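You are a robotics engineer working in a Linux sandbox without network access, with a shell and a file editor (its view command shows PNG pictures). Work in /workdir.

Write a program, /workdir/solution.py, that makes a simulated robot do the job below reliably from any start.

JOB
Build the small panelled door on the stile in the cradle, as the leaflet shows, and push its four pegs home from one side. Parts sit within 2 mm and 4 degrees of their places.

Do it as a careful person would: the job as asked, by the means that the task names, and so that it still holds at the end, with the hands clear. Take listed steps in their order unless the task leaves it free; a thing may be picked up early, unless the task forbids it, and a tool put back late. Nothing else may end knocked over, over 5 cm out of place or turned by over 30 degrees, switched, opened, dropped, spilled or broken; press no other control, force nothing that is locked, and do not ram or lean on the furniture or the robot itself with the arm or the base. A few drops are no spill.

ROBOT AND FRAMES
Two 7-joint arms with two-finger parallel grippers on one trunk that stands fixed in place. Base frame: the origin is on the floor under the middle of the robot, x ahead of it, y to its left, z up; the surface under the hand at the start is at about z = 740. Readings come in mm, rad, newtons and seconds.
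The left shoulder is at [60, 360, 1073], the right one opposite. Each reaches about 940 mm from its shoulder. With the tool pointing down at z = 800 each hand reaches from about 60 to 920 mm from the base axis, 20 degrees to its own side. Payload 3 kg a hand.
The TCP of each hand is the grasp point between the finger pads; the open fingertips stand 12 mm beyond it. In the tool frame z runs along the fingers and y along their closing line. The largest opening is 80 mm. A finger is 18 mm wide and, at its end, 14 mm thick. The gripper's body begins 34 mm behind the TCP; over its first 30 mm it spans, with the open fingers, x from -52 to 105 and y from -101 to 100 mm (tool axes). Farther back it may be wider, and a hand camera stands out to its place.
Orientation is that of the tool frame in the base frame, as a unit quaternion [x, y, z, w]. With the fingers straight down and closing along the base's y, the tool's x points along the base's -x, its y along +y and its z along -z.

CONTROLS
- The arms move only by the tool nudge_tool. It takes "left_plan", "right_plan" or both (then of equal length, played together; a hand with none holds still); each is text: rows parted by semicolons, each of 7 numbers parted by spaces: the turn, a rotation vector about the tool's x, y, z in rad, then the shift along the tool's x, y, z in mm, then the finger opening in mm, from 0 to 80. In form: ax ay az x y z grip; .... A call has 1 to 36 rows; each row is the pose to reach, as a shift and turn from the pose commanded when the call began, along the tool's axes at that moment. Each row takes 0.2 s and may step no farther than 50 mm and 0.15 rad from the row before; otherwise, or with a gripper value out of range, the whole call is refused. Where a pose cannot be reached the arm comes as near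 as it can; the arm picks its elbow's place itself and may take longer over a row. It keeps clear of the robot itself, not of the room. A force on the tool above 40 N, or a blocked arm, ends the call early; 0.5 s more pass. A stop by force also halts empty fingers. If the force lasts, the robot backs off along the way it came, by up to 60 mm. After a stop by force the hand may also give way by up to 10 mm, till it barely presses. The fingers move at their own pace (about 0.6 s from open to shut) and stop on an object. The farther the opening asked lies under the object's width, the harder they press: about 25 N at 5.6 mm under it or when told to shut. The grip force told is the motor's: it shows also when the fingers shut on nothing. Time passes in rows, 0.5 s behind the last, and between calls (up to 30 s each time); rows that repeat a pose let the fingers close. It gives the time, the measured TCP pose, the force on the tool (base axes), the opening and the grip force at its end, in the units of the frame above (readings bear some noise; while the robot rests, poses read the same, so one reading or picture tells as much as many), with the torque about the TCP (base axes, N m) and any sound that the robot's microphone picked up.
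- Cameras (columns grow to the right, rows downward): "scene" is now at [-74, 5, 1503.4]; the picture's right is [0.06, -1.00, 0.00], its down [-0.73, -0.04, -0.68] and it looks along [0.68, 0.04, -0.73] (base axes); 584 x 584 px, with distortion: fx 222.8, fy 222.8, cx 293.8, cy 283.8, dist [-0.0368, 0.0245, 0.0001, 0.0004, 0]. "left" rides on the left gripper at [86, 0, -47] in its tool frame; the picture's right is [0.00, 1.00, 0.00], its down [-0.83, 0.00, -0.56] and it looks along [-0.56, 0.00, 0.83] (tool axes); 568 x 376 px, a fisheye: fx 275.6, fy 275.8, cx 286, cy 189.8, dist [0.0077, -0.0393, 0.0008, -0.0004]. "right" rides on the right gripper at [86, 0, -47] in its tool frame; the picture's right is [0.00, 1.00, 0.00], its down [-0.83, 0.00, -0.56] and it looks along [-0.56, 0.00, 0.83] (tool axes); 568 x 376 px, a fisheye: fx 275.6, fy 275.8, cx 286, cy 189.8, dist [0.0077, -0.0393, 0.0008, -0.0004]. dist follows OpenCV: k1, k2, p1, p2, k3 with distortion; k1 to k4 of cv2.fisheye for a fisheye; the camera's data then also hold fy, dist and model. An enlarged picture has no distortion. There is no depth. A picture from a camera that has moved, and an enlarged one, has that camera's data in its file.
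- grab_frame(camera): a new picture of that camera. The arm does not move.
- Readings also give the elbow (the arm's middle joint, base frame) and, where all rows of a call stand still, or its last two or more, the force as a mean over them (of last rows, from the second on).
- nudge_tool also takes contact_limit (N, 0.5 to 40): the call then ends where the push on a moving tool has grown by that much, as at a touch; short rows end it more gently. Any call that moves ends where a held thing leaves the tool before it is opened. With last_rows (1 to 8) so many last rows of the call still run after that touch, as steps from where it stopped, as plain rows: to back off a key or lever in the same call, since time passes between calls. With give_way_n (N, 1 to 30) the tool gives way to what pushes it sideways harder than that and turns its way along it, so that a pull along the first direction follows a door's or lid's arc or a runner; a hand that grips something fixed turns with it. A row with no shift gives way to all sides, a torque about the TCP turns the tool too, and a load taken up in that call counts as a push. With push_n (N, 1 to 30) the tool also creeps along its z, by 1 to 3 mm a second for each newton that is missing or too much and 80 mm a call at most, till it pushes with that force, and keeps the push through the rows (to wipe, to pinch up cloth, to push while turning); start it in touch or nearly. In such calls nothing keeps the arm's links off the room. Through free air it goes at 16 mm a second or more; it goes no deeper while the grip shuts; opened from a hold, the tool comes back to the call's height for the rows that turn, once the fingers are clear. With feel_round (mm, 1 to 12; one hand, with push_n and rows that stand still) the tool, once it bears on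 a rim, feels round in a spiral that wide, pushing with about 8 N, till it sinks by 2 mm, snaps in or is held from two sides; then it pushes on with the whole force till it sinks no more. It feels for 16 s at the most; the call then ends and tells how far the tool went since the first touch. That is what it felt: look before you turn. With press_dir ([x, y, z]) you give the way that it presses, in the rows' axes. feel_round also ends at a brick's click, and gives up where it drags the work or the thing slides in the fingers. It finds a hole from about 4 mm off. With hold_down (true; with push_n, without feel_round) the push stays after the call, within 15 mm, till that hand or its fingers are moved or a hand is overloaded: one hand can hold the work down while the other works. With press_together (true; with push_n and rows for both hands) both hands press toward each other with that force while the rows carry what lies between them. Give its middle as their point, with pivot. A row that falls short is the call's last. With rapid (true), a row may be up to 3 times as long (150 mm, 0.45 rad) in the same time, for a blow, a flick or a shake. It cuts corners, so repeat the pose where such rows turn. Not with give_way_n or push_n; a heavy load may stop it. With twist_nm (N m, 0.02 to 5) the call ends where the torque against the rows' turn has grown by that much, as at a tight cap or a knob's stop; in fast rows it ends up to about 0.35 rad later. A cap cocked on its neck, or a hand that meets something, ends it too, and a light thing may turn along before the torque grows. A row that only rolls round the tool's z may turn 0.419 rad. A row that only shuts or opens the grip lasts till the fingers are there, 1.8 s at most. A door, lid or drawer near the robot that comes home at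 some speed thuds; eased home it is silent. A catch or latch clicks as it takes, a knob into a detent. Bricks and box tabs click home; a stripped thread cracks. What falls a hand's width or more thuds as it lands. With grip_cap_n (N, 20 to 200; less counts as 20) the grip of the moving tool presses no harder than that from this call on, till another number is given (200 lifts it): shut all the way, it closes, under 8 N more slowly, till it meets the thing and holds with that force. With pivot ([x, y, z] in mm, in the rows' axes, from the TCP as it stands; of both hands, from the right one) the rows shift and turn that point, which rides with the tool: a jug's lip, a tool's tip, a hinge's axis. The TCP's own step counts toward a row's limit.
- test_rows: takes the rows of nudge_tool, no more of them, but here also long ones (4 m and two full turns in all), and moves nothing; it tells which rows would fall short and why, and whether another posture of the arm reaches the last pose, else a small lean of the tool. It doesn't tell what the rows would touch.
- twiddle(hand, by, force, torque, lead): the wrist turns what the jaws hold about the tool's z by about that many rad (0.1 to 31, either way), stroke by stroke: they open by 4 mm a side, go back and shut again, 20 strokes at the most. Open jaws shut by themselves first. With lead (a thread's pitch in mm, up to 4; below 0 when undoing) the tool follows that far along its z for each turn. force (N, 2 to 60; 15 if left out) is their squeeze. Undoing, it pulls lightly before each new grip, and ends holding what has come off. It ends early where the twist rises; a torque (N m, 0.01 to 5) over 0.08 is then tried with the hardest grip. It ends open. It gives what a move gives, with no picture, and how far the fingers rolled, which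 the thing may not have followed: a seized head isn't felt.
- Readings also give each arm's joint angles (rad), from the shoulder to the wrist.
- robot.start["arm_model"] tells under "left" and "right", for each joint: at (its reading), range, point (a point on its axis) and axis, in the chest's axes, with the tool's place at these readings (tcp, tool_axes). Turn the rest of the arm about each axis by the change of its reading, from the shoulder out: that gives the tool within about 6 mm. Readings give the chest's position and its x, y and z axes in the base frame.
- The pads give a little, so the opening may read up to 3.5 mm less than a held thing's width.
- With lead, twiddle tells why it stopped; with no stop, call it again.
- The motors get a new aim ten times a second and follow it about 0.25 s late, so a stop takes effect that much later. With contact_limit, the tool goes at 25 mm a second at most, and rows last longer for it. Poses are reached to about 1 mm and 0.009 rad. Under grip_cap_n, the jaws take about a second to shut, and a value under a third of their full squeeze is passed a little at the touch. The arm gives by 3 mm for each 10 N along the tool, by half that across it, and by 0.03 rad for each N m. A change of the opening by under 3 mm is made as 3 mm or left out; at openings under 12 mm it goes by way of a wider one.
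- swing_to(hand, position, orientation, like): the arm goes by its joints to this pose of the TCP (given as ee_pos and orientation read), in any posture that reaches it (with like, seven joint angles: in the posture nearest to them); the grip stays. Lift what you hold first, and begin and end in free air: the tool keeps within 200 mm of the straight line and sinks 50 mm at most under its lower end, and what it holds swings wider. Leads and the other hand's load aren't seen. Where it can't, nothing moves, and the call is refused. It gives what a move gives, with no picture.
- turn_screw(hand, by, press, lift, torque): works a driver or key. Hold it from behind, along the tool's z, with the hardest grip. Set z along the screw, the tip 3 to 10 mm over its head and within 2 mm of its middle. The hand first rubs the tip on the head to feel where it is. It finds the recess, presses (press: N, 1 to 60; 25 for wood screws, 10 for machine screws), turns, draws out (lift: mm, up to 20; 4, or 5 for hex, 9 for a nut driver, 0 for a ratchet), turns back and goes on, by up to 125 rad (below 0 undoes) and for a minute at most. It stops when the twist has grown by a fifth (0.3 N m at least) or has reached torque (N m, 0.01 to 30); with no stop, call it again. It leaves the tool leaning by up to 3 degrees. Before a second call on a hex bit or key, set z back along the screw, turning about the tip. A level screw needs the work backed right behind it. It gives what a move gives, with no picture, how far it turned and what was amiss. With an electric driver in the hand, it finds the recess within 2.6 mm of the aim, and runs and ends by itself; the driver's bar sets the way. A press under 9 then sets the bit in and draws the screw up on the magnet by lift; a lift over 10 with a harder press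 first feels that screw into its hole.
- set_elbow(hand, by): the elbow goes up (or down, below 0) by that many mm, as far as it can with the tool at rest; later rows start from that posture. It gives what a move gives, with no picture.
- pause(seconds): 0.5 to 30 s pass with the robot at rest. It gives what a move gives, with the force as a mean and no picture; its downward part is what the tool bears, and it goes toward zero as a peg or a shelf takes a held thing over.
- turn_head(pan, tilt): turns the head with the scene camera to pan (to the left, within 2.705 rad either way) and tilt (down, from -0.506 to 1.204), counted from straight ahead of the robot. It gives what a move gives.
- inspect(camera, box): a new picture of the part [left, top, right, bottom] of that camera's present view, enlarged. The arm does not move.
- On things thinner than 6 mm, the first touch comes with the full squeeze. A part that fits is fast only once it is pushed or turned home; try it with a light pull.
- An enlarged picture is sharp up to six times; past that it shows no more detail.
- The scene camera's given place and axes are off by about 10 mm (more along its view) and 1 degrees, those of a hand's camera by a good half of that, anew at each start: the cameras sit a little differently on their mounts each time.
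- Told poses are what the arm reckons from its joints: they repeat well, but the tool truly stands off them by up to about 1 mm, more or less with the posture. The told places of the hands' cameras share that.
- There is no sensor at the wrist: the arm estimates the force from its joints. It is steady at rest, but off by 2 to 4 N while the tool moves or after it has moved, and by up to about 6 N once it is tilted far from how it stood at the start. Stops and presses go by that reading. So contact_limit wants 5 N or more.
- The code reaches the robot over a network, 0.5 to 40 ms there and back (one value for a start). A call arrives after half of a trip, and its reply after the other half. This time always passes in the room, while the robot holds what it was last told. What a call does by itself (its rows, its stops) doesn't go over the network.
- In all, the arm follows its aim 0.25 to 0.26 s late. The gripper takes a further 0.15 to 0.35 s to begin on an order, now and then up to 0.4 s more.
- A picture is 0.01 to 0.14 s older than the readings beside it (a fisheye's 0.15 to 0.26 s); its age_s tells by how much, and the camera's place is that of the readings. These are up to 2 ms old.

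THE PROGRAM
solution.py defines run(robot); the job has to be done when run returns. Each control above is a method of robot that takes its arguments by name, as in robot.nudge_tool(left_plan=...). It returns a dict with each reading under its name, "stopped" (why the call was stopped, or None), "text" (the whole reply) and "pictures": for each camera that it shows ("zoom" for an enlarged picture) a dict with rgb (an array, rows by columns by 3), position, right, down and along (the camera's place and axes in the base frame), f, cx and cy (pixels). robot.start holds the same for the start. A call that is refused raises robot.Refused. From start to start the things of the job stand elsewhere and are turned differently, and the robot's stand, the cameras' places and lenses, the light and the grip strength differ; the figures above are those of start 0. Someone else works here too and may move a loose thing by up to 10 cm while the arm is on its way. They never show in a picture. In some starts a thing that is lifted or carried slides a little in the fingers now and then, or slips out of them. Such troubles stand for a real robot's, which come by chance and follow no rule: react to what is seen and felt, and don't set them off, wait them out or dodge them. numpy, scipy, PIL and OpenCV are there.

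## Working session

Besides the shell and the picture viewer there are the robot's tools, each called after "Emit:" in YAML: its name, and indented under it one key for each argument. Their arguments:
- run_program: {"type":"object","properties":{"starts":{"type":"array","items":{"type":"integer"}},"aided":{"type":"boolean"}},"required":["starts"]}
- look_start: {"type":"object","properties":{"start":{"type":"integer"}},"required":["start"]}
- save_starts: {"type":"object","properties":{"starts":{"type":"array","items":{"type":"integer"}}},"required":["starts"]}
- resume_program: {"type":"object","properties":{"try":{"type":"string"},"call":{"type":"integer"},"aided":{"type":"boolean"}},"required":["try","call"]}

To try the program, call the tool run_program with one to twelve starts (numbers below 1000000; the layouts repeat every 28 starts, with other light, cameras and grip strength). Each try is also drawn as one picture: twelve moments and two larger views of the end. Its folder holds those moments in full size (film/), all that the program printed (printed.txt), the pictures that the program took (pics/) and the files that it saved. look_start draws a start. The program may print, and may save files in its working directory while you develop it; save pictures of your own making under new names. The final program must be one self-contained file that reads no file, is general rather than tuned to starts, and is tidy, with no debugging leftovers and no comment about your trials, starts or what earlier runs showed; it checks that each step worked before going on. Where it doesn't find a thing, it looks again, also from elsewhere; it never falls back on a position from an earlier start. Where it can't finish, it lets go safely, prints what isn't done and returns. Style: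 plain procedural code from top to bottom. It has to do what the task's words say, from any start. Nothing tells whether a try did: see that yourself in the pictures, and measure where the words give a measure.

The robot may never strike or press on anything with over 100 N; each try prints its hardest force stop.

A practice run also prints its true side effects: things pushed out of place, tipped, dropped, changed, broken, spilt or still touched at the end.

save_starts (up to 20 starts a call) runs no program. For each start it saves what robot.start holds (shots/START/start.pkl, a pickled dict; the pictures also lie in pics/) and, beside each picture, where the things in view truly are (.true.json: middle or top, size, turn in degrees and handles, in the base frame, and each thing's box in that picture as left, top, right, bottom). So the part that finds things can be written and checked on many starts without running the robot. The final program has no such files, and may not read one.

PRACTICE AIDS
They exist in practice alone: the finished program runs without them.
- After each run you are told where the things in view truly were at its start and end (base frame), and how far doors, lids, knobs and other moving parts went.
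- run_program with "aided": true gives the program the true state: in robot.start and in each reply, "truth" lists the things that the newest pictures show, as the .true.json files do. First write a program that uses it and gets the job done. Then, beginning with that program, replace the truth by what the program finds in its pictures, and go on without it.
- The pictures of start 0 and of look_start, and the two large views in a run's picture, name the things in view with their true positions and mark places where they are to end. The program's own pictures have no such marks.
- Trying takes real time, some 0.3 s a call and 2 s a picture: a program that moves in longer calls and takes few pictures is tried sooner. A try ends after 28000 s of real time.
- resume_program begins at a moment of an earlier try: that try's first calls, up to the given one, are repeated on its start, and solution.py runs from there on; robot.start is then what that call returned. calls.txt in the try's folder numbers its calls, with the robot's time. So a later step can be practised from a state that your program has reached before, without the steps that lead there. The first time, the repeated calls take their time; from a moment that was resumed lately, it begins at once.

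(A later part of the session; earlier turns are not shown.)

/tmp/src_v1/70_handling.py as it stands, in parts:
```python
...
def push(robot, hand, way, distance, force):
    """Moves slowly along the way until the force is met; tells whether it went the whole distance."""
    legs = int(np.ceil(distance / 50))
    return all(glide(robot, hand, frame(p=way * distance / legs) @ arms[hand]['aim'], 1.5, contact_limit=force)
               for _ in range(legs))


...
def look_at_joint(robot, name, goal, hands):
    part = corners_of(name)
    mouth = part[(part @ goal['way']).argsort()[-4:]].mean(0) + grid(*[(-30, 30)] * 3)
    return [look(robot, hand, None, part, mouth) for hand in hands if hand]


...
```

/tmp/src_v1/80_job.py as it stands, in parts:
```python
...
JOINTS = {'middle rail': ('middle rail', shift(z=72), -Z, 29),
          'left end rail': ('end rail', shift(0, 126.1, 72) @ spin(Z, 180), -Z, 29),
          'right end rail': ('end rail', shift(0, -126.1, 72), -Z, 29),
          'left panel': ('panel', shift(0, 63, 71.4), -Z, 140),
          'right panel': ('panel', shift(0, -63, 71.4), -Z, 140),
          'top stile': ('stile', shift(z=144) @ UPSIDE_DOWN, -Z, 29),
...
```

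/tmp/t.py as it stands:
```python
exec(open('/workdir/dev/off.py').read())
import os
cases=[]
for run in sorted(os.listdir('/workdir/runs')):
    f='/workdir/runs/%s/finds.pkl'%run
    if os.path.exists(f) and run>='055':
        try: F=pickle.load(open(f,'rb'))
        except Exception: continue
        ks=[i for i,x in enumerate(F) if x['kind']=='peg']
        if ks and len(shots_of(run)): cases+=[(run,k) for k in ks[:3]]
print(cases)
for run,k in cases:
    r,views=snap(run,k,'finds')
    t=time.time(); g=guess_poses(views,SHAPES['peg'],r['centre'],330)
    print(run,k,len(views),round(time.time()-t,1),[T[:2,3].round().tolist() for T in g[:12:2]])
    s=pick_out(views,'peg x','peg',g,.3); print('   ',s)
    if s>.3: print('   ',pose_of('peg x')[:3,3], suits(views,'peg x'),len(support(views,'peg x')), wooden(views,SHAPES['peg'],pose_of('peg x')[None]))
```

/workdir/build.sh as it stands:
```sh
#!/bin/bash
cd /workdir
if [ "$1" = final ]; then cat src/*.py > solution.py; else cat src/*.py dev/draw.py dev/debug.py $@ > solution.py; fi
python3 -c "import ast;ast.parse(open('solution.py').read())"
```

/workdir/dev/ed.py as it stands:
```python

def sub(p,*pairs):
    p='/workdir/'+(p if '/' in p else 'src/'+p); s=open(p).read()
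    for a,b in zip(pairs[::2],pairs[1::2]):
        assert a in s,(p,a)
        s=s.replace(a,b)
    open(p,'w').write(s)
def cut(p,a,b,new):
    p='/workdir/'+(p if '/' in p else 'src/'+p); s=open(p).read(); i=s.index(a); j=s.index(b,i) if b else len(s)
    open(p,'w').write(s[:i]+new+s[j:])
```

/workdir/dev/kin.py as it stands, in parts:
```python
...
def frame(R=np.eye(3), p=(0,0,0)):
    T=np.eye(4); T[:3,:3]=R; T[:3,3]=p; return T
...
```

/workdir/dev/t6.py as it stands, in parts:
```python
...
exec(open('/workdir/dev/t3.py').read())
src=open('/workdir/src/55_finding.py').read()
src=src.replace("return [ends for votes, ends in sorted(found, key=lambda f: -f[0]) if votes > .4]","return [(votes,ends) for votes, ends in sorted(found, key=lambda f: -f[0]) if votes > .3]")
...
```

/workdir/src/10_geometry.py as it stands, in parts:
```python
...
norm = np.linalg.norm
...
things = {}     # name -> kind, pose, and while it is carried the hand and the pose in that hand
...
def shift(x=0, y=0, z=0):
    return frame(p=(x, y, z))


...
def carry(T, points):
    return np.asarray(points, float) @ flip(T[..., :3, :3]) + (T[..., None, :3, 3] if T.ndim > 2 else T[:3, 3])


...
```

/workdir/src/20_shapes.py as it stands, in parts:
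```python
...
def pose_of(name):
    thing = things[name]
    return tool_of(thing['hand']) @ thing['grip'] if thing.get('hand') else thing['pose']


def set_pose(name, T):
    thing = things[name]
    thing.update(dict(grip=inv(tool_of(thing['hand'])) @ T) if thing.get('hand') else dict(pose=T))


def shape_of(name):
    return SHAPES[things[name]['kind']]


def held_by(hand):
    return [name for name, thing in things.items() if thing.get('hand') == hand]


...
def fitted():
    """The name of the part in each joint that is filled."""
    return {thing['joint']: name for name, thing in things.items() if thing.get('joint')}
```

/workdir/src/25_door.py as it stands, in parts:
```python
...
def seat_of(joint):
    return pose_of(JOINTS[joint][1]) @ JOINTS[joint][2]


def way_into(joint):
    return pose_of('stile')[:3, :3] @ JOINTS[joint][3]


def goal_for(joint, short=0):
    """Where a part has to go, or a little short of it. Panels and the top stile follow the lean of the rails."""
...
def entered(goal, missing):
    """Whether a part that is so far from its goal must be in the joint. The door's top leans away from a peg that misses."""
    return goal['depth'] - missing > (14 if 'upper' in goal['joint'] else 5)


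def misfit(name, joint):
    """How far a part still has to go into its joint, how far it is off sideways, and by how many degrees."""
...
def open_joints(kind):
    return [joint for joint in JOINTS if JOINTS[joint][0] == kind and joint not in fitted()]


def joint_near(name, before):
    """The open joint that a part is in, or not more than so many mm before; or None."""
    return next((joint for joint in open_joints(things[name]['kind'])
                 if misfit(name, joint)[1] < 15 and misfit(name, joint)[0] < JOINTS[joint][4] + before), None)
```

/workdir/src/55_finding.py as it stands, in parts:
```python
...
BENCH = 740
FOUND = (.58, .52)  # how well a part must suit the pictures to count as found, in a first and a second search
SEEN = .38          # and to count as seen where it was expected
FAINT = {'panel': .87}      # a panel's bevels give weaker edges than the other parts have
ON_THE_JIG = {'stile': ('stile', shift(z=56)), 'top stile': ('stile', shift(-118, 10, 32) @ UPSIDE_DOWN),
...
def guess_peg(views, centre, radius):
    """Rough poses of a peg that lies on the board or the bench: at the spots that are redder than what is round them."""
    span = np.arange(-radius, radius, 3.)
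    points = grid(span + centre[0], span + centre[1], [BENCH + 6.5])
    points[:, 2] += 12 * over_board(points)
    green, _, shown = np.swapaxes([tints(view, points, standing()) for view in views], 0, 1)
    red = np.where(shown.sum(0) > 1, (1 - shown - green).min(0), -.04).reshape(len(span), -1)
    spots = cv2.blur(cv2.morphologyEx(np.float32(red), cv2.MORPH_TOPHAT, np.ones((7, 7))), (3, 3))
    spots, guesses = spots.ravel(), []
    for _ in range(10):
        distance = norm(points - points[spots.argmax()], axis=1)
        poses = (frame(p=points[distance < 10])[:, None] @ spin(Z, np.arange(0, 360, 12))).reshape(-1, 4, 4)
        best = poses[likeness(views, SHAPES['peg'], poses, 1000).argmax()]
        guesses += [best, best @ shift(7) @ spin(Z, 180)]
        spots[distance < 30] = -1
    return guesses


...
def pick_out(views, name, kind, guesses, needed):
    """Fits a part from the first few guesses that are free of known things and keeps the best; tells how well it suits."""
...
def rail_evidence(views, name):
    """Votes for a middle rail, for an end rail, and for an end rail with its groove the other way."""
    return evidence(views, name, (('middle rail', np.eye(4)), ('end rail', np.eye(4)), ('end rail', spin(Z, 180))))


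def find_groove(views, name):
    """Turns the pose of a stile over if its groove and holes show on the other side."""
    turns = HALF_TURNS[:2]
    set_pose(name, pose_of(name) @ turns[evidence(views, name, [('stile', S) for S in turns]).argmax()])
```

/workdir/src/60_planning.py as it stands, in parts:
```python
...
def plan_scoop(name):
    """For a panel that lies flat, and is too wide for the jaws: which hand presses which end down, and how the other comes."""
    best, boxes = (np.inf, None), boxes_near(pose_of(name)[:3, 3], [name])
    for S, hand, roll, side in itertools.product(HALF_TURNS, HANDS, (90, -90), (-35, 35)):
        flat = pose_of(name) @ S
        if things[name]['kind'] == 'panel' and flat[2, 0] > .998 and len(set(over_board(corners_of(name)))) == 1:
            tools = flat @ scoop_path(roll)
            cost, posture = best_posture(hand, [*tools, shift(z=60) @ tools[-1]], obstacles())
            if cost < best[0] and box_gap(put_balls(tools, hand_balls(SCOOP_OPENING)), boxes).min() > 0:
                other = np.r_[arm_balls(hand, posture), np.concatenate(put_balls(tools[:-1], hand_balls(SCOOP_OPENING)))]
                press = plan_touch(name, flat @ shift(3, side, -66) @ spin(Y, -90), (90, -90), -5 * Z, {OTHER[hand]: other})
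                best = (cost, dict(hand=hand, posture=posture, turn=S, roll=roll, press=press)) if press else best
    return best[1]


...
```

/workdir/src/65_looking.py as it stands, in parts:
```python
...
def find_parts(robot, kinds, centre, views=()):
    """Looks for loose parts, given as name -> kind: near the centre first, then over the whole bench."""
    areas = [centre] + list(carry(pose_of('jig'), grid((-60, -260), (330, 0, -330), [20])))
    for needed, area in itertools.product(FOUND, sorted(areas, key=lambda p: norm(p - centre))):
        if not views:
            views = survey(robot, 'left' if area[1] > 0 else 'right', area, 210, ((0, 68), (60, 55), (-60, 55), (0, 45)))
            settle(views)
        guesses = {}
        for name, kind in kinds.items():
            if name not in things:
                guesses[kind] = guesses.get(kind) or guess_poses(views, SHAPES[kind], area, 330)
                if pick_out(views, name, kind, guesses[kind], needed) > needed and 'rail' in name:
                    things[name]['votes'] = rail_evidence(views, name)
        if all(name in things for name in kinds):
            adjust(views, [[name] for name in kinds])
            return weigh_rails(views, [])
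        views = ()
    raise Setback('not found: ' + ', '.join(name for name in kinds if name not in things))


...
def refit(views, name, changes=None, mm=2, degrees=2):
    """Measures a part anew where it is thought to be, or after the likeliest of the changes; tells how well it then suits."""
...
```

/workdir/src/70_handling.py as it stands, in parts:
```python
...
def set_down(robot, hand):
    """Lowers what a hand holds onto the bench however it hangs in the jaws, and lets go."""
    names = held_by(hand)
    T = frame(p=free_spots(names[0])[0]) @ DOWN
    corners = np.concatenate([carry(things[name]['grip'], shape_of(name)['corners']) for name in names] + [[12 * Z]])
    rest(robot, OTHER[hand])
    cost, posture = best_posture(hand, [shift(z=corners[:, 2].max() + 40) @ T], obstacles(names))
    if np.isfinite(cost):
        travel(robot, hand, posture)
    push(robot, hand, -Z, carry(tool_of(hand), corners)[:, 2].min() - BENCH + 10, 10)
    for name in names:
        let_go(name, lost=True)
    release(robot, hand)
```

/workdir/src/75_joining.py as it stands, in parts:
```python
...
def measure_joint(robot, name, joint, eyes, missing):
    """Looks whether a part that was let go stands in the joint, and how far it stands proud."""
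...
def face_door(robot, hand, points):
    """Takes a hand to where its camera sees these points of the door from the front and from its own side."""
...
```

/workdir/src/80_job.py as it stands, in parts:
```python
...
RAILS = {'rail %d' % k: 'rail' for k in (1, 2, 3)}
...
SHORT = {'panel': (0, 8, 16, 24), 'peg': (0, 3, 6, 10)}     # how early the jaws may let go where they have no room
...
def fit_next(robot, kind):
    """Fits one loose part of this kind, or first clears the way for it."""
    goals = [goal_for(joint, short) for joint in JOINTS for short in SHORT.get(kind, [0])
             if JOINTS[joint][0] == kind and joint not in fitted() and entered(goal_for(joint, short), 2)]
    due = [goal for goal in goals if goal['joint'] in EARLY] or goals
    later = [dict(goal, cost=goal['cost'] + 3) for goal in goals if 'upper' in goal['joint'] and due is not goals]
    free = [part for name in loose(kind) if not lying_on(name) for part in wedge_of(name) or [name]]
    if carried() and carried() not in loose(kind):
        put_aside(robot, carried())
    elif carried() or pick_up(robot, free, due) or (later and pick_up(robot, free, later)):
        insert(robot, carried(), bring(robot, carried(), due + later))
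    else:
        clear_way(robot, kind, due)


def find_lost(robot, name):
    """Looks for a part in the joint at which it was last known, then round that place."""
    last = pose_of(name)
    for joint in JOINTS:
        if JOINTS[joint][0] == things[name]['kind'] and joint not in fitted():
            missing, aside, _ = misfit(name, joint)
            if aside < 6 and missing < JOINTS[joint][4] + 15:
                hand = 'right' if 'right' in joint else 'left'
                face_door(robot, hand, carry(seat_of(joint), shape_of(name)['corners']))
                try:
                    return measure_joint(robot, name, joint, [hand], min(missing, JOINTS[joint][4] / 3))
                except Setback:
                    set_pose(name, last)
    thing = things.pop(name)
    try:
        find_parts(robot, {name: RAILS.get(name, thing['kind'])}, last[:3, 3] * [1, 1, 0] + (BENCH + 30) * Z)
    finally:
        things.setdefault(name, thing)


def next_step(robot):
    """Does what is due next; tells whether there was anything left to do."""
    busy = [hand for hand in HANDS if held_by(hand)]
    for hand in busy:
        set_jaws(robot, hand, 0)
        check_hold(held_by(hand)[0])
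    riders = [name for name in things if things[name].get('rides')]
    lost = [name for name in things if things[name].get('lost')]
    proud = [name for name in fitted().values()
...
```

View /tmp/m.jpg

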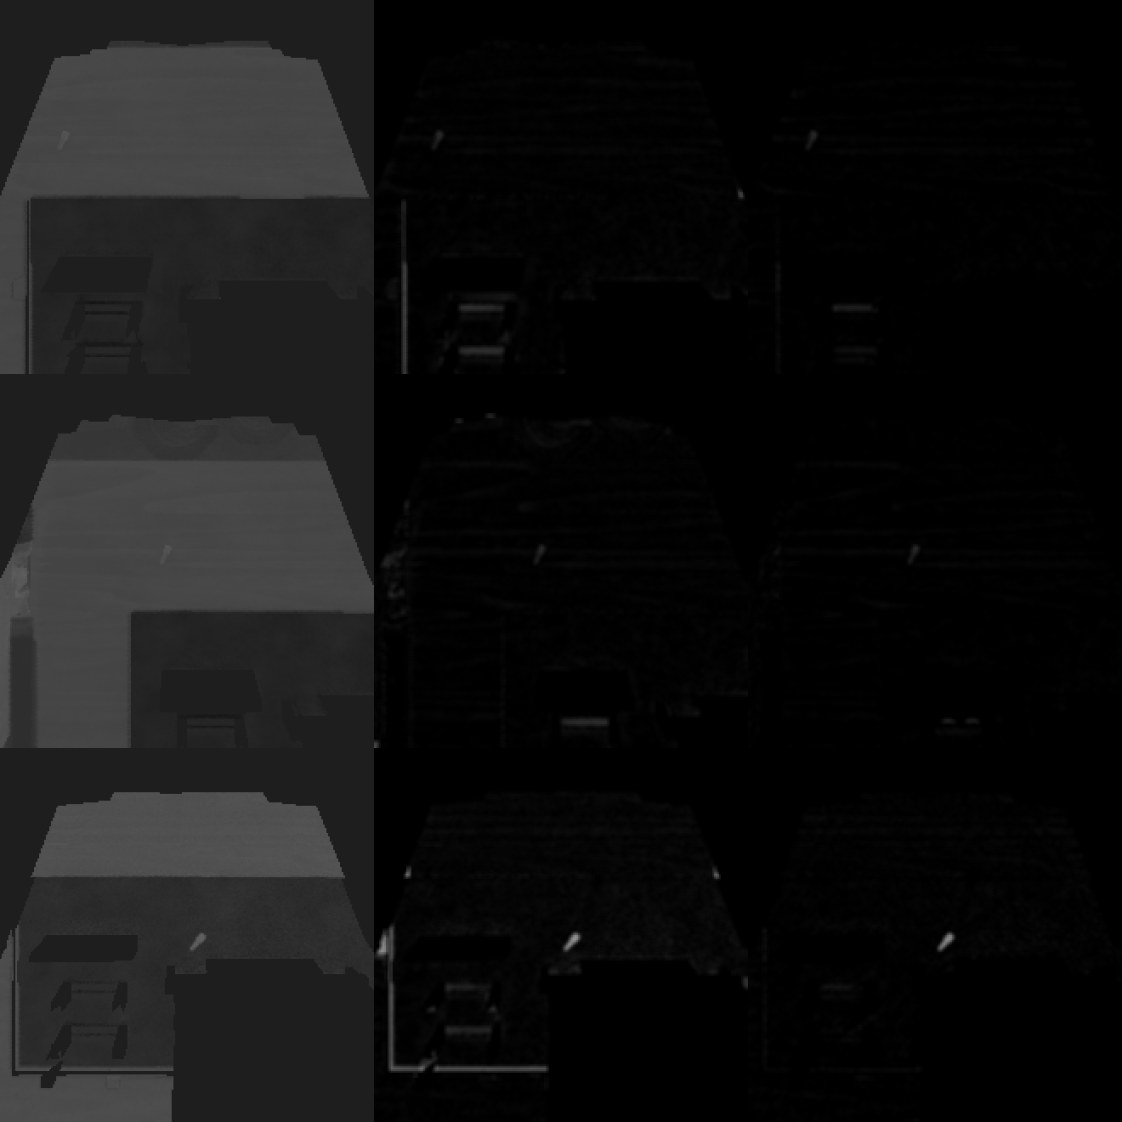

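```bash
cd /workdir; python3 - <<'EOF'
exec(open('/workdir/dev/ed.py').read())
cut('55_finding.py',"    red = np.where(shown.sum(0) > 1","        distance = norm(points",'''    reds = np.float32(1 - shown - green).reshape(len(views), len(span), -1)
    peaks = np.array([cv2.blur(cv2.morphologyEx(red, cv2.MORPH_TOPHAT, np.ones((7, 7))), (3, 3)).ravel() for red in reds])
    spots, guesses = (peaks + 1 - shown).min(0) * (shown.sum(0) > 1), []
    for _ in range(8):
''')
sub('65_looking.py','''                if pick_out(views, name, kind, guesses[kind], needed) > needed and 'rail' in name:
                    things[name]['votes'] = rail_evidence(views, name)
''','''                found = pick_out(views, name, kind, guesses[kind], needed) > needed
                if found and kind == 'rail':
                    things[name]['votes'] = rail_evidence(views, name)
                if found and kind == 'stile':
                    find_groove(views, name)
''')
sub('60_planning.py','shift(3, side, -66)','shift(3, side, -63)')
sub('70_handling.py','''    names = held_by(hand)
    T = frame(p=free_spots''','''    names = held_by(hand)
    if joint_near(names[0], 20):
        push(robot, hand, -way_into(joint_near(names[0], 20)), 80, 15)
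    T = frame(p=free_spots''')
sub('80_job.py','''    goals = [goal_for(joint, short) for joint in JOINTS for short in SHORT.get(kind, [0])
             if JOINTS[joint][0] == kind and joint not in fitted() and entered(goal_for(joint, short), 2)]
''','''    goals = [goal_for(joint, short) for joint in open_joints(kind) for short in SHORT.get(kind, [0]) if entered(goal_for(joint, short), 2)]
''')
cut('80_job.py','def find_lost','def next_step','''def found_at_joint(robot, name, joint):
    """Looks whether a part has dropped into a joint, or rests at its mouth."""
    hand, depth, last = 'right' if 'right' in joint else 'left', JOINTS[joint][4], pose_of(name)
    face_door(robot, hand, carry(seat_of(joint), shape_of(name)['corners']))
    if things[name]['kind'] == 'stile':
        set_pose(name, goal_for(joint, depth)['pose'])
        score = refit(look_at_joint(robot, name, way_into(joint), [hand]), name, None, 4, 3)
        things[name]['lost'] = score < FOUND[0] or entered(goal_for(joint), misfit(name, joint)[0])
        if not things[name]['lost']:
            return True
    try:
        measure_joint(robot, name, joint, [hand], depth / 3)
    except Setback:
        set_pose(name, last)
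    return joint in fitted()


def find_lost(robot, name):
    """Looks for a part in the joint at which it was last known, then round that place."""
    last, joint = pose_of(name), joint_near(name, 60)
    if joint and found_at_joint(robot, name, joint):
        return
    thing = things.pop(name)
    try:
        find_parts(robot, {name: RAILS.get(name, thing['kind'])}, last[:3, 3] * [1, 1, 0] + (BENCH + 30) * Z)
    finally:
        things.setdefault(name, thing)
    if thing['kind'] == 'panel' and joint_near(name, -20):
        found_at_joint(robot, name, joint_near(name, -20))


''')
EOF
python3 /tmp/t.py; sed -n '/DROP far panel/,$p' runs/067_start90/log.txt | head -30 | cut -c1-200;  grep -n DROP runs/067_start9[068]/log.txt | grep -v '!!!'
```

```text
[('067_start88', 3), ('067_start88', 4), ('067_start88', 5), ('067_start95', 5), ('067_start95', 6)]
067_start88 3 4 5.0 [[792.0, -182.0], [783.0, 136.0], [810.0, -353.0], [885.0, -269.0], [804.0, -266.0], [765.0, -449.0]]
    0.2789592514797111
067_start88 4 4 5.4 [[779.0, 129.0], [779.0, -171.0], [815.0, -303.0], [815.0, -321.0], [356.0, 207.0], [353.0, 177.0]]
    0.18949988845705235
067_start88 5 4 5.4 [[797.0, -186.0], [779.0, -114.0], [809.0, -267.0], [515.0, -390.0], [812.0, -318.0], [812.0, -291.0]]
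    0.6613834795954657
    [ 514.27 -389.08  746.38] 0.8021037285623778 413 [0.81]
067_start95 5 4 5.0 [[960.0, -440.0], [765.0, -473.0], [888.0, -266.0], [714.0, -449.0], [777.0, -164.0], [813.0, -353.0]]
    0.3198915985364262
    [ 961.57 -434.64  757.66] 0.4393531913324434 231 [0.67]
067_start95 6 4 4.8 [[866.0, -451.0], [950.0, -457.0], [917.0, -451.0], [887.0, -268.0], [779.0, -169.0], [809.0, -265.0]]
    0.11900445162079173
runs/067_start90/log.txt:31:[ 475 170] DROP rail 3 [702. 235. 842.]
runs/067_start90/log.txt:94:[1037 438] DROP near panel [ 790. -184. 1042.]
runs/067_start96/log.txt:56:[ 747 290] DROP near panel [ 789.  -85. 1042.]
runs/067_start98/log.txt:40:[ 501 165] DROP rail 3 [790. -21. 933.]
runs/067_start98/log.txt:68:[ 735 274] DROP rail 1 [ 493. -408.  898.]
runs/067_start98/log.txt:108:[1117 445] DROP near panel [ 789.  -82. 1044.]
```

```bash
cd /workdir; python3 - <<'EOF'
exec(open('/workdir/dev/ed.py').read())
cut('55_finding.py',"    peaks = np.array([cv2.blur","        distance = norm(points",'''    peaks = np.array([cv2.morphologyEx(red, cv2.MORPH_TOPHAT, np.ones((7, 7))).ravel() for red in reds])
    agreed = (peaks + 1 - shown).min(0) * (shown.sum(0) > 1)
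    spots, guesses = cv2.blur(agreed.reshape(len(span), -1), (3, 3)).ravel(), []
    for _ in range(8):
''')
sub('80_job.py','''        found_at_joint(robot, name, joint_near(name, -20))
''','''        found_at_joint(robot, name, joint_near(name, -20))
        things[name]['lost'] = False
''')
EOF
python3 /tmp/t.py; ./build.sh final; python3 -m pyflakes solution.py
```

```text
[('067_start88', 3), ('067_start88', 4), ('067_start88', 5), ('067_start95', 5), ('067_start95', 6)]
067_start88 3 4 5.3 [[513.0, -389.0], [813.0, -338.0], [813.0, -308.0], [813.0, -296.0], [780.0, -437.0], [888.0, -299.0]]
    0.590999242699501
    [ 514.28 -389.58  746.43] 0.7253138203030106 386 [0.81]
067_start88 4 4 5.4 [[815.0, -321.0], [812.0, -291.0], [356.0, 207.0], [353.0, 177.0], [419.0, 216.0], [533.0, 51.0]]
    0.18949988845133542
067_start88 5 4 5.2 [[515.0, -390.0], [812.0, -333.0], [812.0, -291.0], [518.0, -630.0], [596.0, -633.0], [614.0, -435.0]]
    0.6613834795954657
    [ 514.27 -389.08  746.38] 0.8021245867303983 413 [0.81]
067_start95 5 4 4.9 [[732.0, -128.0], [813.0, -311.0], [765.0, -437.0], [717.0, -437.0], [750.0, -35.0], [960.0, -185.0]]
    0.6117210012247212
    [ 731.55 -127.24  759.48] 0.7421732275713092 412 [0.81]
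067_start95 6 4 5.6 [[722.0, -133.0], [722.0, -145.0], [812.0, -337.0], [812.0, -313.0], [536.0, 68.0], [725.0, 164.0]]
    0.6026382148260058
    [ 722.21 -132.11  759.25] 0.7305521892578154 414 [0.81]
python3.13: No module named pyflakes
```

```bash
cd /workdir; python3 - <<'EOF'
exec(open('/workdir/dev/ed.py').read())
sub('55_finding.py',"FAINT = {'panel': .87}      # a panel's bevels give weaker edges than the other parts have","FAINT = {'panel': .87, 'peg': .9}       # bevelled and round parts show weaker edges than the others")
EOF
./build.sh final; cp solution.py keep/solution_068.py
```

```text
(no output)
```

Emit:
run_program:
  starts: [101,102,103,104,106,107,108,109,110,111,112,113]

```text
start 101: the program ran to its end; ended at 970 s after 855 calls; force stops 0; side effects: none; picture: runs/068_start101/film.png
truly, at the start (base frame, mm): end rail middle [839.0, 62.0, 772.0], turned -2.0 degrees; end rail middle [779.0, 277.0, 763.0], turned -11.0 degrees; middle rail middle [820.0, 196.0, 763.0], turned -54.0 degrees; raised panel middle [820.0, -410.0, 812.0], turned -90.0 degrees; raised panel middle [895.0, -410.0, 812.0], turned -90.0 degrees; grooved stile middle [672.0, -110.0, 772.0], turned -90.0 degrees; door peg middle [723.0, -355.0, 792.0], turned -90.0 degrees; door peg middle [723.0, -395.0, 792.0], turned -90.0 degrees; door peg middle [723.0, -435.0, 792.0], turned -90.0 degrees; door peg middle [723.0, -475.0, 792.0], turned -90.0 degrees; grooved stile middle [790.0, -120.0, 796.0], turned -90.0 degrees
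truly, at the end (base frame, mm): end rail middle [790.0, -246.0, 868.0], turned 90.0 degrees; end rail middle [791.0, 7.0, 868.0], turned -90.0 degrees; middle rail middle [790.0, -120.0, 868.0], turned -90.0 degrees; raised panel middle [790.0, -183.0, 868.0], turned -90.0 degrees; raised panel middle [790.0, -56.0, 868.0], turned 90.0 degrees; grooved stile middle [791.0, -120.0, 940.0], turned -90.0 degrees; door peg middle [782.0, -246.0, 935.0], turned -88.0 degrees; door peg middle [783.0, 7.0, 935.0], turned -88.0 degrees; door peg middle [782.0, -246.0, 801.0], turned -92.0 degrees; door peg middle [782.0, 6.0, 801.0], turned -89.0 degrees; grooved stile middle [790.0, -120.0, 796.0], turned -90.0 degrees
the hand met something on its way to the top stile
the hand met something on its way to the top stile
the hand met something on its way to the top stile
the top stile is not where it was
the door is built and pegged

start 102: the program ran to its end; ended at 803 s after 731 calls; force stops 0; side effects: none; picture: runs/068_start102/film.png
truly, at the start (base frame, mm): end rail middle [817.0, 244.0, 763.0], turned 40.0 degrees; end rail middle [704.0, 351.0, 792.0], turned 71.0 degrees; middle rail middle [836.0, 320.0, 763.0], turned -143.0 degrees; raised panel middle [820.0, -310.0, 812.0], turned -90.0 degrees; raised panel middle [895.0, -310.0, 812.0], turned -90.0 degrees; grooved stile middle [672.0, -10.0, 772.0], turned -90.0 degrees; door peg middle [723.0, -255.0, 792.0], turned -90.0 degrees; door peg middle [723.0, -295.0, 792.0], turned -90.0 degrees; door peg middle [723.0, -335.0, 792.0], turned -90.0 degrees; door peg middle [723.0, -375.0, 792.0], turned -90.0 degrees; grooved stile middle [790.0, -20.0, 796.0], turned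 -90.0 degrees
truly, at the end (base frame, mm): end rail middle [790.0, 106.0, 868.0], turned -90.0 degrees; end rail middle [791.0, -146.0, 868.0], turned 90.0 degrees; middle rail middle [790.0, -20.0, 868.0], turned 90.0 degrees; raised panel middle [790.0, -84.0, 868.0], turned -90.0 degrees; raised panel middle [791.0, 43.0, 868.0], turned 90.0 degrees; grooved stile middle [791.0, -20.0, 940.0], turned 90.0 degrees; door peg middle [782.0, 106.0, 801.0], turned -88.0 degrees; door peg middle [782.0, -146.0, 801.0], turned -89.0 degrees; door peg middle [783.0, -146.0, 935.0], turned -88.0 degrees; door peg middle [783.0, 106.0, 935.0], turned -85.0 degrees; grooved stile middle [790.0, -20.0, 796.0], turned -90.0 degrees
truly, parts that move: veneer press platen slides from 0 (shut) to 50 (open) mm: 0 at the start, 0 to 0 on the way, 0 at the end
the door is built and pegged

start 103: the program ran to its end; ended at 834 s after 740 calls; force stops 0; side effects: none; picture: runs/068_start103/film.png
truly, at the start (base frame, mm): end rail middle [849.0, 274.0, 763.0], turned -84.0 degrees; end rail middle [744.0, 188.0, 795.0], turned -94.0 degrees; middle rail middle [811.0, 233.0, 779.0], turned -118.0 degrees; raised panel middle [820.0, -310.0, 812.0], turned -90.0 degrees; raised panel middle [895.0, -310.0, 812.0], turned -90.0 degrees; grooved stile middle [672.0, -10.0, 772.0], turned -90.0 degrees; door peg middle [723.0, -255.0, 792.0], turned -90.0 degrees; door peg middle [723.0, -295.0, 792.0], turned -90.0 degrees; door peg middle [723.0, -335.0, 792.0], turned -90.0 degrees; door peg middle [723.0, -375.0, 792.0], turned -90.0 degrees; grooved stile middle [790.0, -20.0, 796.0], turned -90.0 degrees; door jig board middle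 [790.0, -20.0, 772.0], turned -90.0 degrees
truly, at the end (base frame, mm): end rail middle [791.0, 106.0, 868.0], turned -90.0 degrees; end rail middle [791.0, -146.0, 868.0], turned 90.0 degrees; middle rail middle [790.0, -20.0, 868.0], turned 90.0 degrees; raised panel middle [791.0, -83.0, 868.0], turned -90.0 degrees; raised panel middle [790.0, 43.0, 868.0], turned 90.0 degrees; grooved stile middle [791.0, -20.0, 940.0], turned 90.0 degrees; door peg middle [782.0, 106.0, 801.0], turned -87.0 degrees; door peg middle [782.0, -146.0, 801.0], turned -92.0 degrees; door peg middle [783.0, 105.0, 935.0], turned -88.0 degrees; door peg middle [783.0, -147.0, 935.0], turned -88.0 degrees; grooved stile middle [790.0, -20.0, 796.0], turned -90.0 degrees
the door is built and pegged

start 104: the program ran to its end; ended at 873 s after 777 calls; force stops 0; side effects: none; picture: runs/068_start104/film.png
truly, at the start (base frame, mm): end rail middle [718.0, 365.0, 795.0], turned -89.0 degrees; end rail middle [839.0, 248.0, 763.0], turned 102.0 degrees; middle rail middle [824.0, 342.0, 763.0], turned -34.0 degrees; raised panel middle [820.0, -310.0, 812.0], turned -90.0 degrees; raised panel middle [895.0, -310.0, 812.0], turned -90.0 degrees; grooved stile middle [672.0, -10.0, 772.0], turned -90.0 degrees; door peg middle [723.0, -255.0, 792.0], turned -90.0 degrees; door peg middle [723.0, -295.0, 792.0], turned -90.0 degrees; door peg middle [723.0, -335.0, 792.0], turned -90.0 degrees; door peg middle [723.0, -375.0, 792.0], turned -90.0 degrees; grooved stile middle [790.0, -20.0, 796.0], turned -90.0 degrees; door jig board middle [790.0, -20.0, 772.0], turned -90.0 degrees
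truly, at the end (base frame, mm): end rail middle [790.0, -146.0, 868.0], turned 90.0 degrees; end rail middle [790.0, 106.0, 868.0], turned -90.0 degrees; middle rail middle [790.0, -21.0, 868.0], turned -90.0 degrees; raised panel middle [790.0, -83.0, 868.0], turned -90.0 degrees; raised panel middle [790.0, 42.0, 868.0], turned 90.0 degrees; grooved stile middle [791.0, -20.0, 940.0], turned -90.0 degrees; door peg middle [782.0, 106.0, 801.0], turned -88.0 degrees; door peg middle [782.0, -146.0, 801.0], turned -89.0 degrees; door peg middle [783.0, 105.0, 935.0], turned -85.0 degrees; door peg middle [783.0, -146.0, 935.0], turned -88.0 degrees; grooved stile middle [790.0, -20.0, 796.0], turned -90.0 degrees
the right arm stopped on its way: stopped (right hand): the held thing left the tool; the commanded pose is now the measured one
the top stile slipped out of the jaws
the door is built and pegged

start 106: the program ran to its end; ended at 803 s after 714 calls; force stops 1, the hardest at 40 N; side effects: none; picture: runs/068_start106/film.png
truly, at the start (base frame, mm): end rail middle [850.0, 261.0, 763.0], turned 63.0 degrees; end rail middle [785.0, 390.0, 763.0], turned 175.0 degrees; middle rail middle [753.0, 299.0, 833.0], turned 90.0 degrees; raised panel middle [820.0, -310.0, 812.0], turned -90.0 degrees; raised panel middle [895.0, -310.0, 812.0], turned -90.0 degrees; grooved stile middle [672.0, -10.0, 772.0], turned -90.0 degrees; door peg middle [723.0, -255.0, 792.0], turned -90.0 degrees; door peg middle [723.0, -295.0, 792.0], turned -90.0 degrees; door peg middle [723.0, -335.0, 792.0], turned -90.0 degrees; door peg middle [723.0, -375.0, 792.0], turned -90.0 degrees; grooved stile middle [790.0, -20.0, 796.0], turned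 -90.0 degrees; door jig board middle [790.0, -20.0, 772.0], turned -90.0 degrees
truly, at the end (base frame, mm): end rail middle [791.0, 105.0, 868.0], turned -90.0 degrees; end rail middle [790.0, -147.0, 868.0], turned 90.0 degrees; middle rail middle [790.0, -21.0, 868.0], turned 90.0 degrees; raised panel middle [790.0, -84.0, 868.0], turned -90.0 degrees; raised panel middle [791.0, 43.0, 868.0], turned 90.0 degrees; grooved stile middle [791.0, -21.0, 940.0], turned 90.0 degrees; door peg middle [782.0, 105.0, 801.0], turned -86.0 degrees; door peg middle [782.0, -146.0, 801.0], turned -89.0 degrees; door peg middle [783.0, 105.0, 935.0], turned -87.0 degrees; door peg middle [782.0, -146.0, 935.0], turned -88.0 degrees; grooved stile middle [790.0, -20.0, 796.0], turned -90.0 degrees
the left arm stopped on its way: stopped (left hand): the force on the tool passed its limit at 40 N (the readings are from after the stop); the commanded pose is now the measured one
the left arm stopped on its way: stopped (left hand): the arm was blocked; the commanded pose is now the measured one
the door is built and pegged

start 107: the program ran to its end; ended at 858 s after 776 calls; force stops 0; side effects: none; picture: runs/068_start107/film.png
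truly, at the start (base frame, mm): end rail middle [791.0, 157.0, 786.0], turned -83.0 degrees; end rail middle [658.0, 348.0, 763.0], turned -79.0 degrees; middle rail middle [810.0, 298.0, 763.0], turned -16.0 degrees; raised panel middle [820.0, -360.0, 812.0], turned -90.0 degrees; raised panel middle [895.0, -360.0, 812.0], turned -90.0 degrees; grooved stile middle [672.0, -60.0, 772.0], turned -90.0 degrees; door peg middle [723.0, -305.0, 792.0], turned -90.0 degrees; door peg middle [723.0, -345.0, 792.0], turned -90.0 degrees; door peg middle [723.0, -385.0, 792.0], turned -90.0 degrees; door peg middle [723.0, -425.0, 792.0], turned -90.0 degrees; grooved stile middle [790.0, -70.0, 796.0], turned -90.0 degrees; door jig board middle [790.0, -70.0, 772.0], turned -90.0 degrees
truly, at the end (base frame, mm): end rail middle [790.0, 56.0, 868.0], turned -90.0 degrees; end rail middle [790.0, -197.0, 868.0], turned 90.0 degrees; middle rail middle [790.0, -71.0, 868.0], turned 90.0 degrees; raised panel middle [790.0, -133.0, 868.0], turned -90.0 degrees; raised panel middle [790.0, -8.0, 868.0], turned 90.0 degrees; grooved stile middle [791.0, -71.0, 940.0], turned 90.0 degrees; door peg middle [783.0, -197.0, 801.0], turned -90.0 degrees; door peg middle [783.0, 56.0, 935.0], turned -88.0 degrees; door peg middle [783.0, -196.0, 935.0], turned -88.0 degrees; door peg middle [782.0, 55.0, 801.0], turned -89.0 degrees; grooved stile middle [790.0, -71.0, 796.0], turned -90.0 degrees
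the grooves of the rail 2 do not suit this joint
the door is built and pegged

start 108: the program ran to its end; ended at 784 s after 721 calls; force stops 0; side effects: none; picture: runs/068_start108/film.png
truly, at the start (base frame, mm): end rail middle [828.0, 265.0, 763.0], turned 178.0 degrees; end rail middle [730.0, 210.0, 836.0], turned -90.0 degrees; middle rail middle [864.0, 271.0, 780.0], turned 85.0 degrees; raised panel middle [820.0, -310.0, 812.0], turned -90.0 degrees; raised panel middle [895.0, -310.0, 812.0], turned -90.0 degrees; grooved stile middle [672.0, -10.0, 772.0], turned -90.0 degrees; door peg middle [723.0, -255.0, 792.0], turned -90.0 degrees; door peg middle [723.0, -295.0, 792.0], turned -90.0 degrees; door peg middle [723.0, -335.0, 792.0], turned -90.0 degrees; door peg middle [723.0, -375.0, 792.0], turned -90.0 degrees; grooved stile middle [790.0, -20.0, 796.0], turned -90.0 degrees; door jig board middle [790.0, -20.0, 772.0], turned -90.0 degrees
truly, at the end (base frame, mm): end rail middle [790.0, -146.0, 868.0], turned 90.0 degrees; end rail middle [791.0, 106.0, 868.0], turned -90.0 degrees; middle rail middle [790.0, -20.0, 868.0], turned -90.0 degrees; raised panel middle [790.0, -83.0, 868.0], turned -90.0 degrees; raised panel middle [791.0, 43.0, 868.0], turned 90.0 degrees; grooved stile middle [791.0, -20.0, 940.0], turned 90.0 degrees; door peg middle [782.0, 106.0, 801.0], turned -88.0 degrees; door peg middle [782.0, -146.0, 801.0], turned -89.0 degrees; door peg middle [783.0, 105.0, 935.0], turned -85.0 degrees; door peg middle [783.0, -146.0, 935.0], turned -89.0 degrees; grooved stile middle [790.0, -20.0, 796.0], turned -90.0 degrees
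the door is built and pegged

start 109: the program ran to its end; ended at 992 s after 879 calls; force stops 0; side effects: none; picture: runs/068_start109/film.png
truly, at the start (base frame, mm): end rail middle [769.0, 203.0, 763.0], turned -179.0 degrees; end rail middle [847.0, 218.0, 763.0], turned -1.0 degrees; middle rail middle [773.0, 305.0, 783.0], turned 89.0 degrees; raised panel middle [820.0, -360.0, 812.0], turned -90.0 degrees; raised panel middle [895.0, -360.0, 812.0], turned -90.0 degrees; grooved stile middle [672.0, -60.0, 772.0], turned -90.0 degrees; door peg middle [723.0, -305.0, 792.0], turned -90.0 degrees; door peg middle [723.0, -345.0, 792.0], turned -90.0 degrees; door peg middle [723.0, -385.0, 792.0], turned -90.0 degrees; door peg middle [723.0, -425.0, 792.0], turned -90.0 degrees; grooved stile middle [790.0, -70.0, 796.0], turned -90.0 degrees; door jig board middle [790.0, -70.0, 772.0], turned -90.0 degrees
truly, at the end (base frame, mm): end rail middle [790.0, 56.0, 868.0], turned -90.0 degrees; end rail middle [790.0, -196.0, 868.0], turned 90.0 degrees; middle rail middle [790.0, -70.0, 868.0], turned 90.0 degrees; raised panel middle [791.0, -134.0, 868.0], turned -90.0 degrees; raised panel middle [791.0, -7.0, 868.0], turned 90.0 degrees; grooved stile middle [790.0, -70.0, 940.0], turned 90.0 degrees; door peg middle [782.0, -196.0, 801.0], turned -89.0 degrees; door peg middle [782.0, 56.0, 935.0], turned -88.0 degrees; door peg middle [783.0, -196.0, 935.0], turned -88.0 degrees; door peg middle [782.0, 56.0, 801.0], turned -90.0 degrees; grooved stile middle [790.0, -70.0, 796.0], turned -90.0 degrees
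the rail 1 has moved
the grooves of the rail 3 do not suit this joint
the top stile slipped out of the jaws
the door is built and pegged

start 110: the program ran to its end; ended at 843 s after 787 calls; force stops 0; side effects: none; picture: runs/068_start110/film.png
truly, at the start (base frame, mm): end rail middle [854.0, 402.0, 763.0], turned -104.0 degrees; end rail middle [713.0, 355.0, 795.0], turned 90.0 degrees; middle rail middle [856.0, 292.0, 763.0], turned -29.0 degrees; raised panel middle [820.0, -310.0, 812.0], turned -90.0 degrees; raised panel middle [895.0, -310.0, 812.0], turned -90.0 degrees; grooved stile middle [672.0, -10.0, 772.0], turned -90.0 degrees; door peg middle [723.0, -255.0, 792.0], turned -90.0 degrees; door peg middle [723.0, -295.0, 792.0], turned -90.0 degrees; door peg middle [723.0, -335.0, 792.0], turned -90.0 degrees; door peg middle [723.0, -375.0, 792.0], turned -90.0 degrees; grooved stile middle [790.0, -20.0, 796.0], turned -90.0 degrees
truly, at the end (base frame, mm): end rail middle [790.0, 105.0, 868.0], turned -90.0 degrees; end rail middle [790.0, -147.0, 868.0], turned 90.0 degrees; middle rail middle [790.0, -21.0, 868.0], turned 90.0 degrees; raised panel middle [790.0, -84.0, 868.0], turned -90.0 degrees; raised panel middle [791.0, 41.0, 868.0], turned 90.0 degrees; grooved stile middle [790.0, -21.0, 940.0], turned 90.0 degrees; door peg middle [782.0, 106.0, 801.0], turned -75.0 degrees; door peg middle [782.0, -147.0, 801.0], turned -90.0 degrees; door peg middle [783.0, 104.0, 935.0], turned -85.0 degrees; door peg middle [783.0, -147.0, 935.0], turned -89.0 degrees; grooved stile middle [790.0, -21.0, 796.0], turned -90.0 degrees
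the rail 1 would not go in
the door is built and pegged

start 111: the program ran to its end; ended at 953 s after 833 calls; force stops 0; side effects: none; picture: runs/068_start111/film.png
truly, at the start (base frame, mm): end rail middle [773.0, 324.0, 785.0], turned 1.0 degrees; end rail middle [837.0, 265.0, 763.0], turned 14.0 degrees; middle rail middle [794.0, 344.0, 763.0], turned -24.0 degrees; raised panel middle [820.0, -310.0, 812.0], turned -90.0 degrees; raised panel middle [895.0, -310.0, 812.0], turned -90.0 degrees; grooved stile middle [672.0, -10.0, 772.0], turned -90.0 degrees; door peg middle [723.0, -255.0, 792.0], turned -90.0 degrees; door peg middle [723.0, -295.0, 792.0], turned -90.0 degrees; door peg middle [723.0, -335.0, 792.0], turned -90.0 degrees; door peg middle [723.0, -375.0, 792.0], turned -90.0 degrees; grooved stile middle [790.0, -20.0, 796.0], turned -90.0 degrees
truly, at the end (base frame, mm): end rail middle [791.0, -147.0, 868.0], turned 90.0 degrees; end rail middle [790.0, 106.0, 868.0], turned -90.0 degrees; middle rail middle [791.0, -21.0, 868.0], turned 90.0 degrees; raised panel middle [791.0, -84.0, 868.0], turned -90.0 degrees; raised panel middle [790.0, 43.0, 868.0], turned 90.0 degrees; grooved stile middle [791.0, -20.0, 940.0], turned 90.0 degrees; door peg middle [782.0, 106.0, 801.0], turned -88.0 degrees; door peg middle [783.0, -146.0, 801.0], turned -90.0 degrees; door peg middle [783.0, -147.0, 935.0], turned -89.0 degrees; door peg middle [783.0, 106.0, 935.0], turned -88.0 degrees; grooved stile middle [790.0, -20.0, 796.0], turned -90.0 degrees
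the rail 2 sticks to another rail
the rails have turned in the jaws
the door is built and pegged

start 112: the program ran to its end; ended at 798 s after 716 calls; force stops 0; side effects: none; picture: runs/068_start112/film.png
truly, at the start (base frame, mm): end rail middle [745.0, 291.0, 805.0], turned 106.0 degrees; end rail middle [743.0, 408.0, 763.0], turned 54.0 degrees; middle rail middle [718.0, 248.0, 795.0], turned -82.0 degrees; raised panel middle [820.0, -310.0, 812.0], turned -90.0 degrees; raised panel middle [895.0, -310.0, 812.0], turned -90.0 degrees; grooved stile middle [672.0, -10.0, 772.0], turned -90.0 degrees; door peg middle [723.0, -255.0, 792.0], turned -90.0 degrees; door peg middle [723.0, -295.0, 792.0], turned -90.0 degrees; door peg middle [723.0, -335.0, 792.0], turned -90.0 degrees; door peg middle [723.0, -375.0, 792.0], turned -90.0 degrees; grooved stile middle [790.0, -20.0, 796.0], turned -90.0 degrees
truly, at the end (base frame, mm): end rail middle [790.0, -146.0, 868.0], turned 90.0 degrees; end rail middle [790.0, 106.0, 868.0], turned -90.0 degrees; middle rail middle [790.0, -20.0, 868.0], turned 90.0 degrees; raised panel middle [790.0, -83.0, 868.0], turned -90.0 degrees; raised panel middle [791.0, 43.0, 868.0], turned 90.0 degrees; grooved stile middle [790.0, -20.0, 940.0], turned 90.0 degrees; door peg middle [782.0, 106.0, 801.0], turned -89.0 degrees; door peg middle [782.0, -146.0, 801.0], turned -90.0 degrees; door peg middle [782.0, 106.0, 935.0], turned -85.0 degrees; door peg middle [783.0, -147.0, 935.0], turned -88.0 degrees; grooved stile middle [790.0, -20.0, 796.0], turned -90.0 degrees
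the door is built and pegged

start 113: the program ran to its end; ended at 881 s after 783 calls; force stops 0; side effects: none; picture: runs/068_start113/film.png
truly, at the start (base frame, mm): end rail middle [801.0, 447.0, 763.0], turned 62.0 degrees; end rail middle [806.0, 330.0, 763.0], turned -33.0 degrees; middle rail middle [714.0, 361.0, 795.0], turned -66.0 degrees; raised panel middle [820.0, -260.0, 812.0], turned -90.0 degrees; raised panel middle [895.0, -260.0, 812.0], turned -90.0 degrees; grooved stile middle [672.0, 40.0, 772.0], turned -90.0 degrees; door peg middle [723.0, -205.0, 792.0], turned -90.0 degrees; door peg middle [723.0, -245.0, 792.0], turned -90.0 degrees; door peg middle [723.0, -285.0, 792.0], turned -90.0 degrees; door peg middle [723.0, -325.0, 792.0], turned -90.0 degrees; grooved stile middle [790.0, 30.0, 796.0], turned -90.0 degrees; door jig board middle [790.0, 30.0, 772.0], turned -90.0 degrees
truly, at the end (base frame, mm): end rail middle [791.0, 155.0, 868.0], turned -90.0 degrees; end rail middle [791.0, -97.0, 868.0], turned 90.0 degrees; middle rail middle [790.0, 29.0, 868.0], turned 90.0 degrees; raised panel middle [791.0, 92.0, 868.0], turned -90.0 degrees; raised panel middle [790.0, -34.0, 868.0], turned -90.0 degrees; grooved stile middle [791.0, 30.0, 940.0], turned -90.0 degrees; door peg middle [782.0, -96.0, 801.0], turned -92.0 degrees; door peg middle [782.0, 155.0, 801.0], turned -85.0 degrees; door peg middle [783.0, -96.0, 935.0], turned -88.0 degrees; door peg middle [783.0, 156.0, 935.0], turned -88.0 degrees; grooved stile middle [790.0, 29.0, 796.0], turned -90.0 degrees
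the far panel is not where it was
the door is built and pegged
```

```bash
cd /workdir; cp -r src keep/src_068; ls runs/068_start101 | head; head -5 runs/068_start101/calls.txt | cut -c1-300; grep -n -i "stop" runs/068_start106/calls.txt | cut -c1-300 | head; du -sh runs; df -h /workdir | tail -1
```

```text
calls.txt
film
film.png
pics
printed.txt
solution.py
1 2.1 s swing_to
2 3.1 s pause
3 3.2 s inspect
4 4.2 s pause
5 4.2 s inspect
15G	runs
/dev/vda        252G   16G   66G  20% /
```

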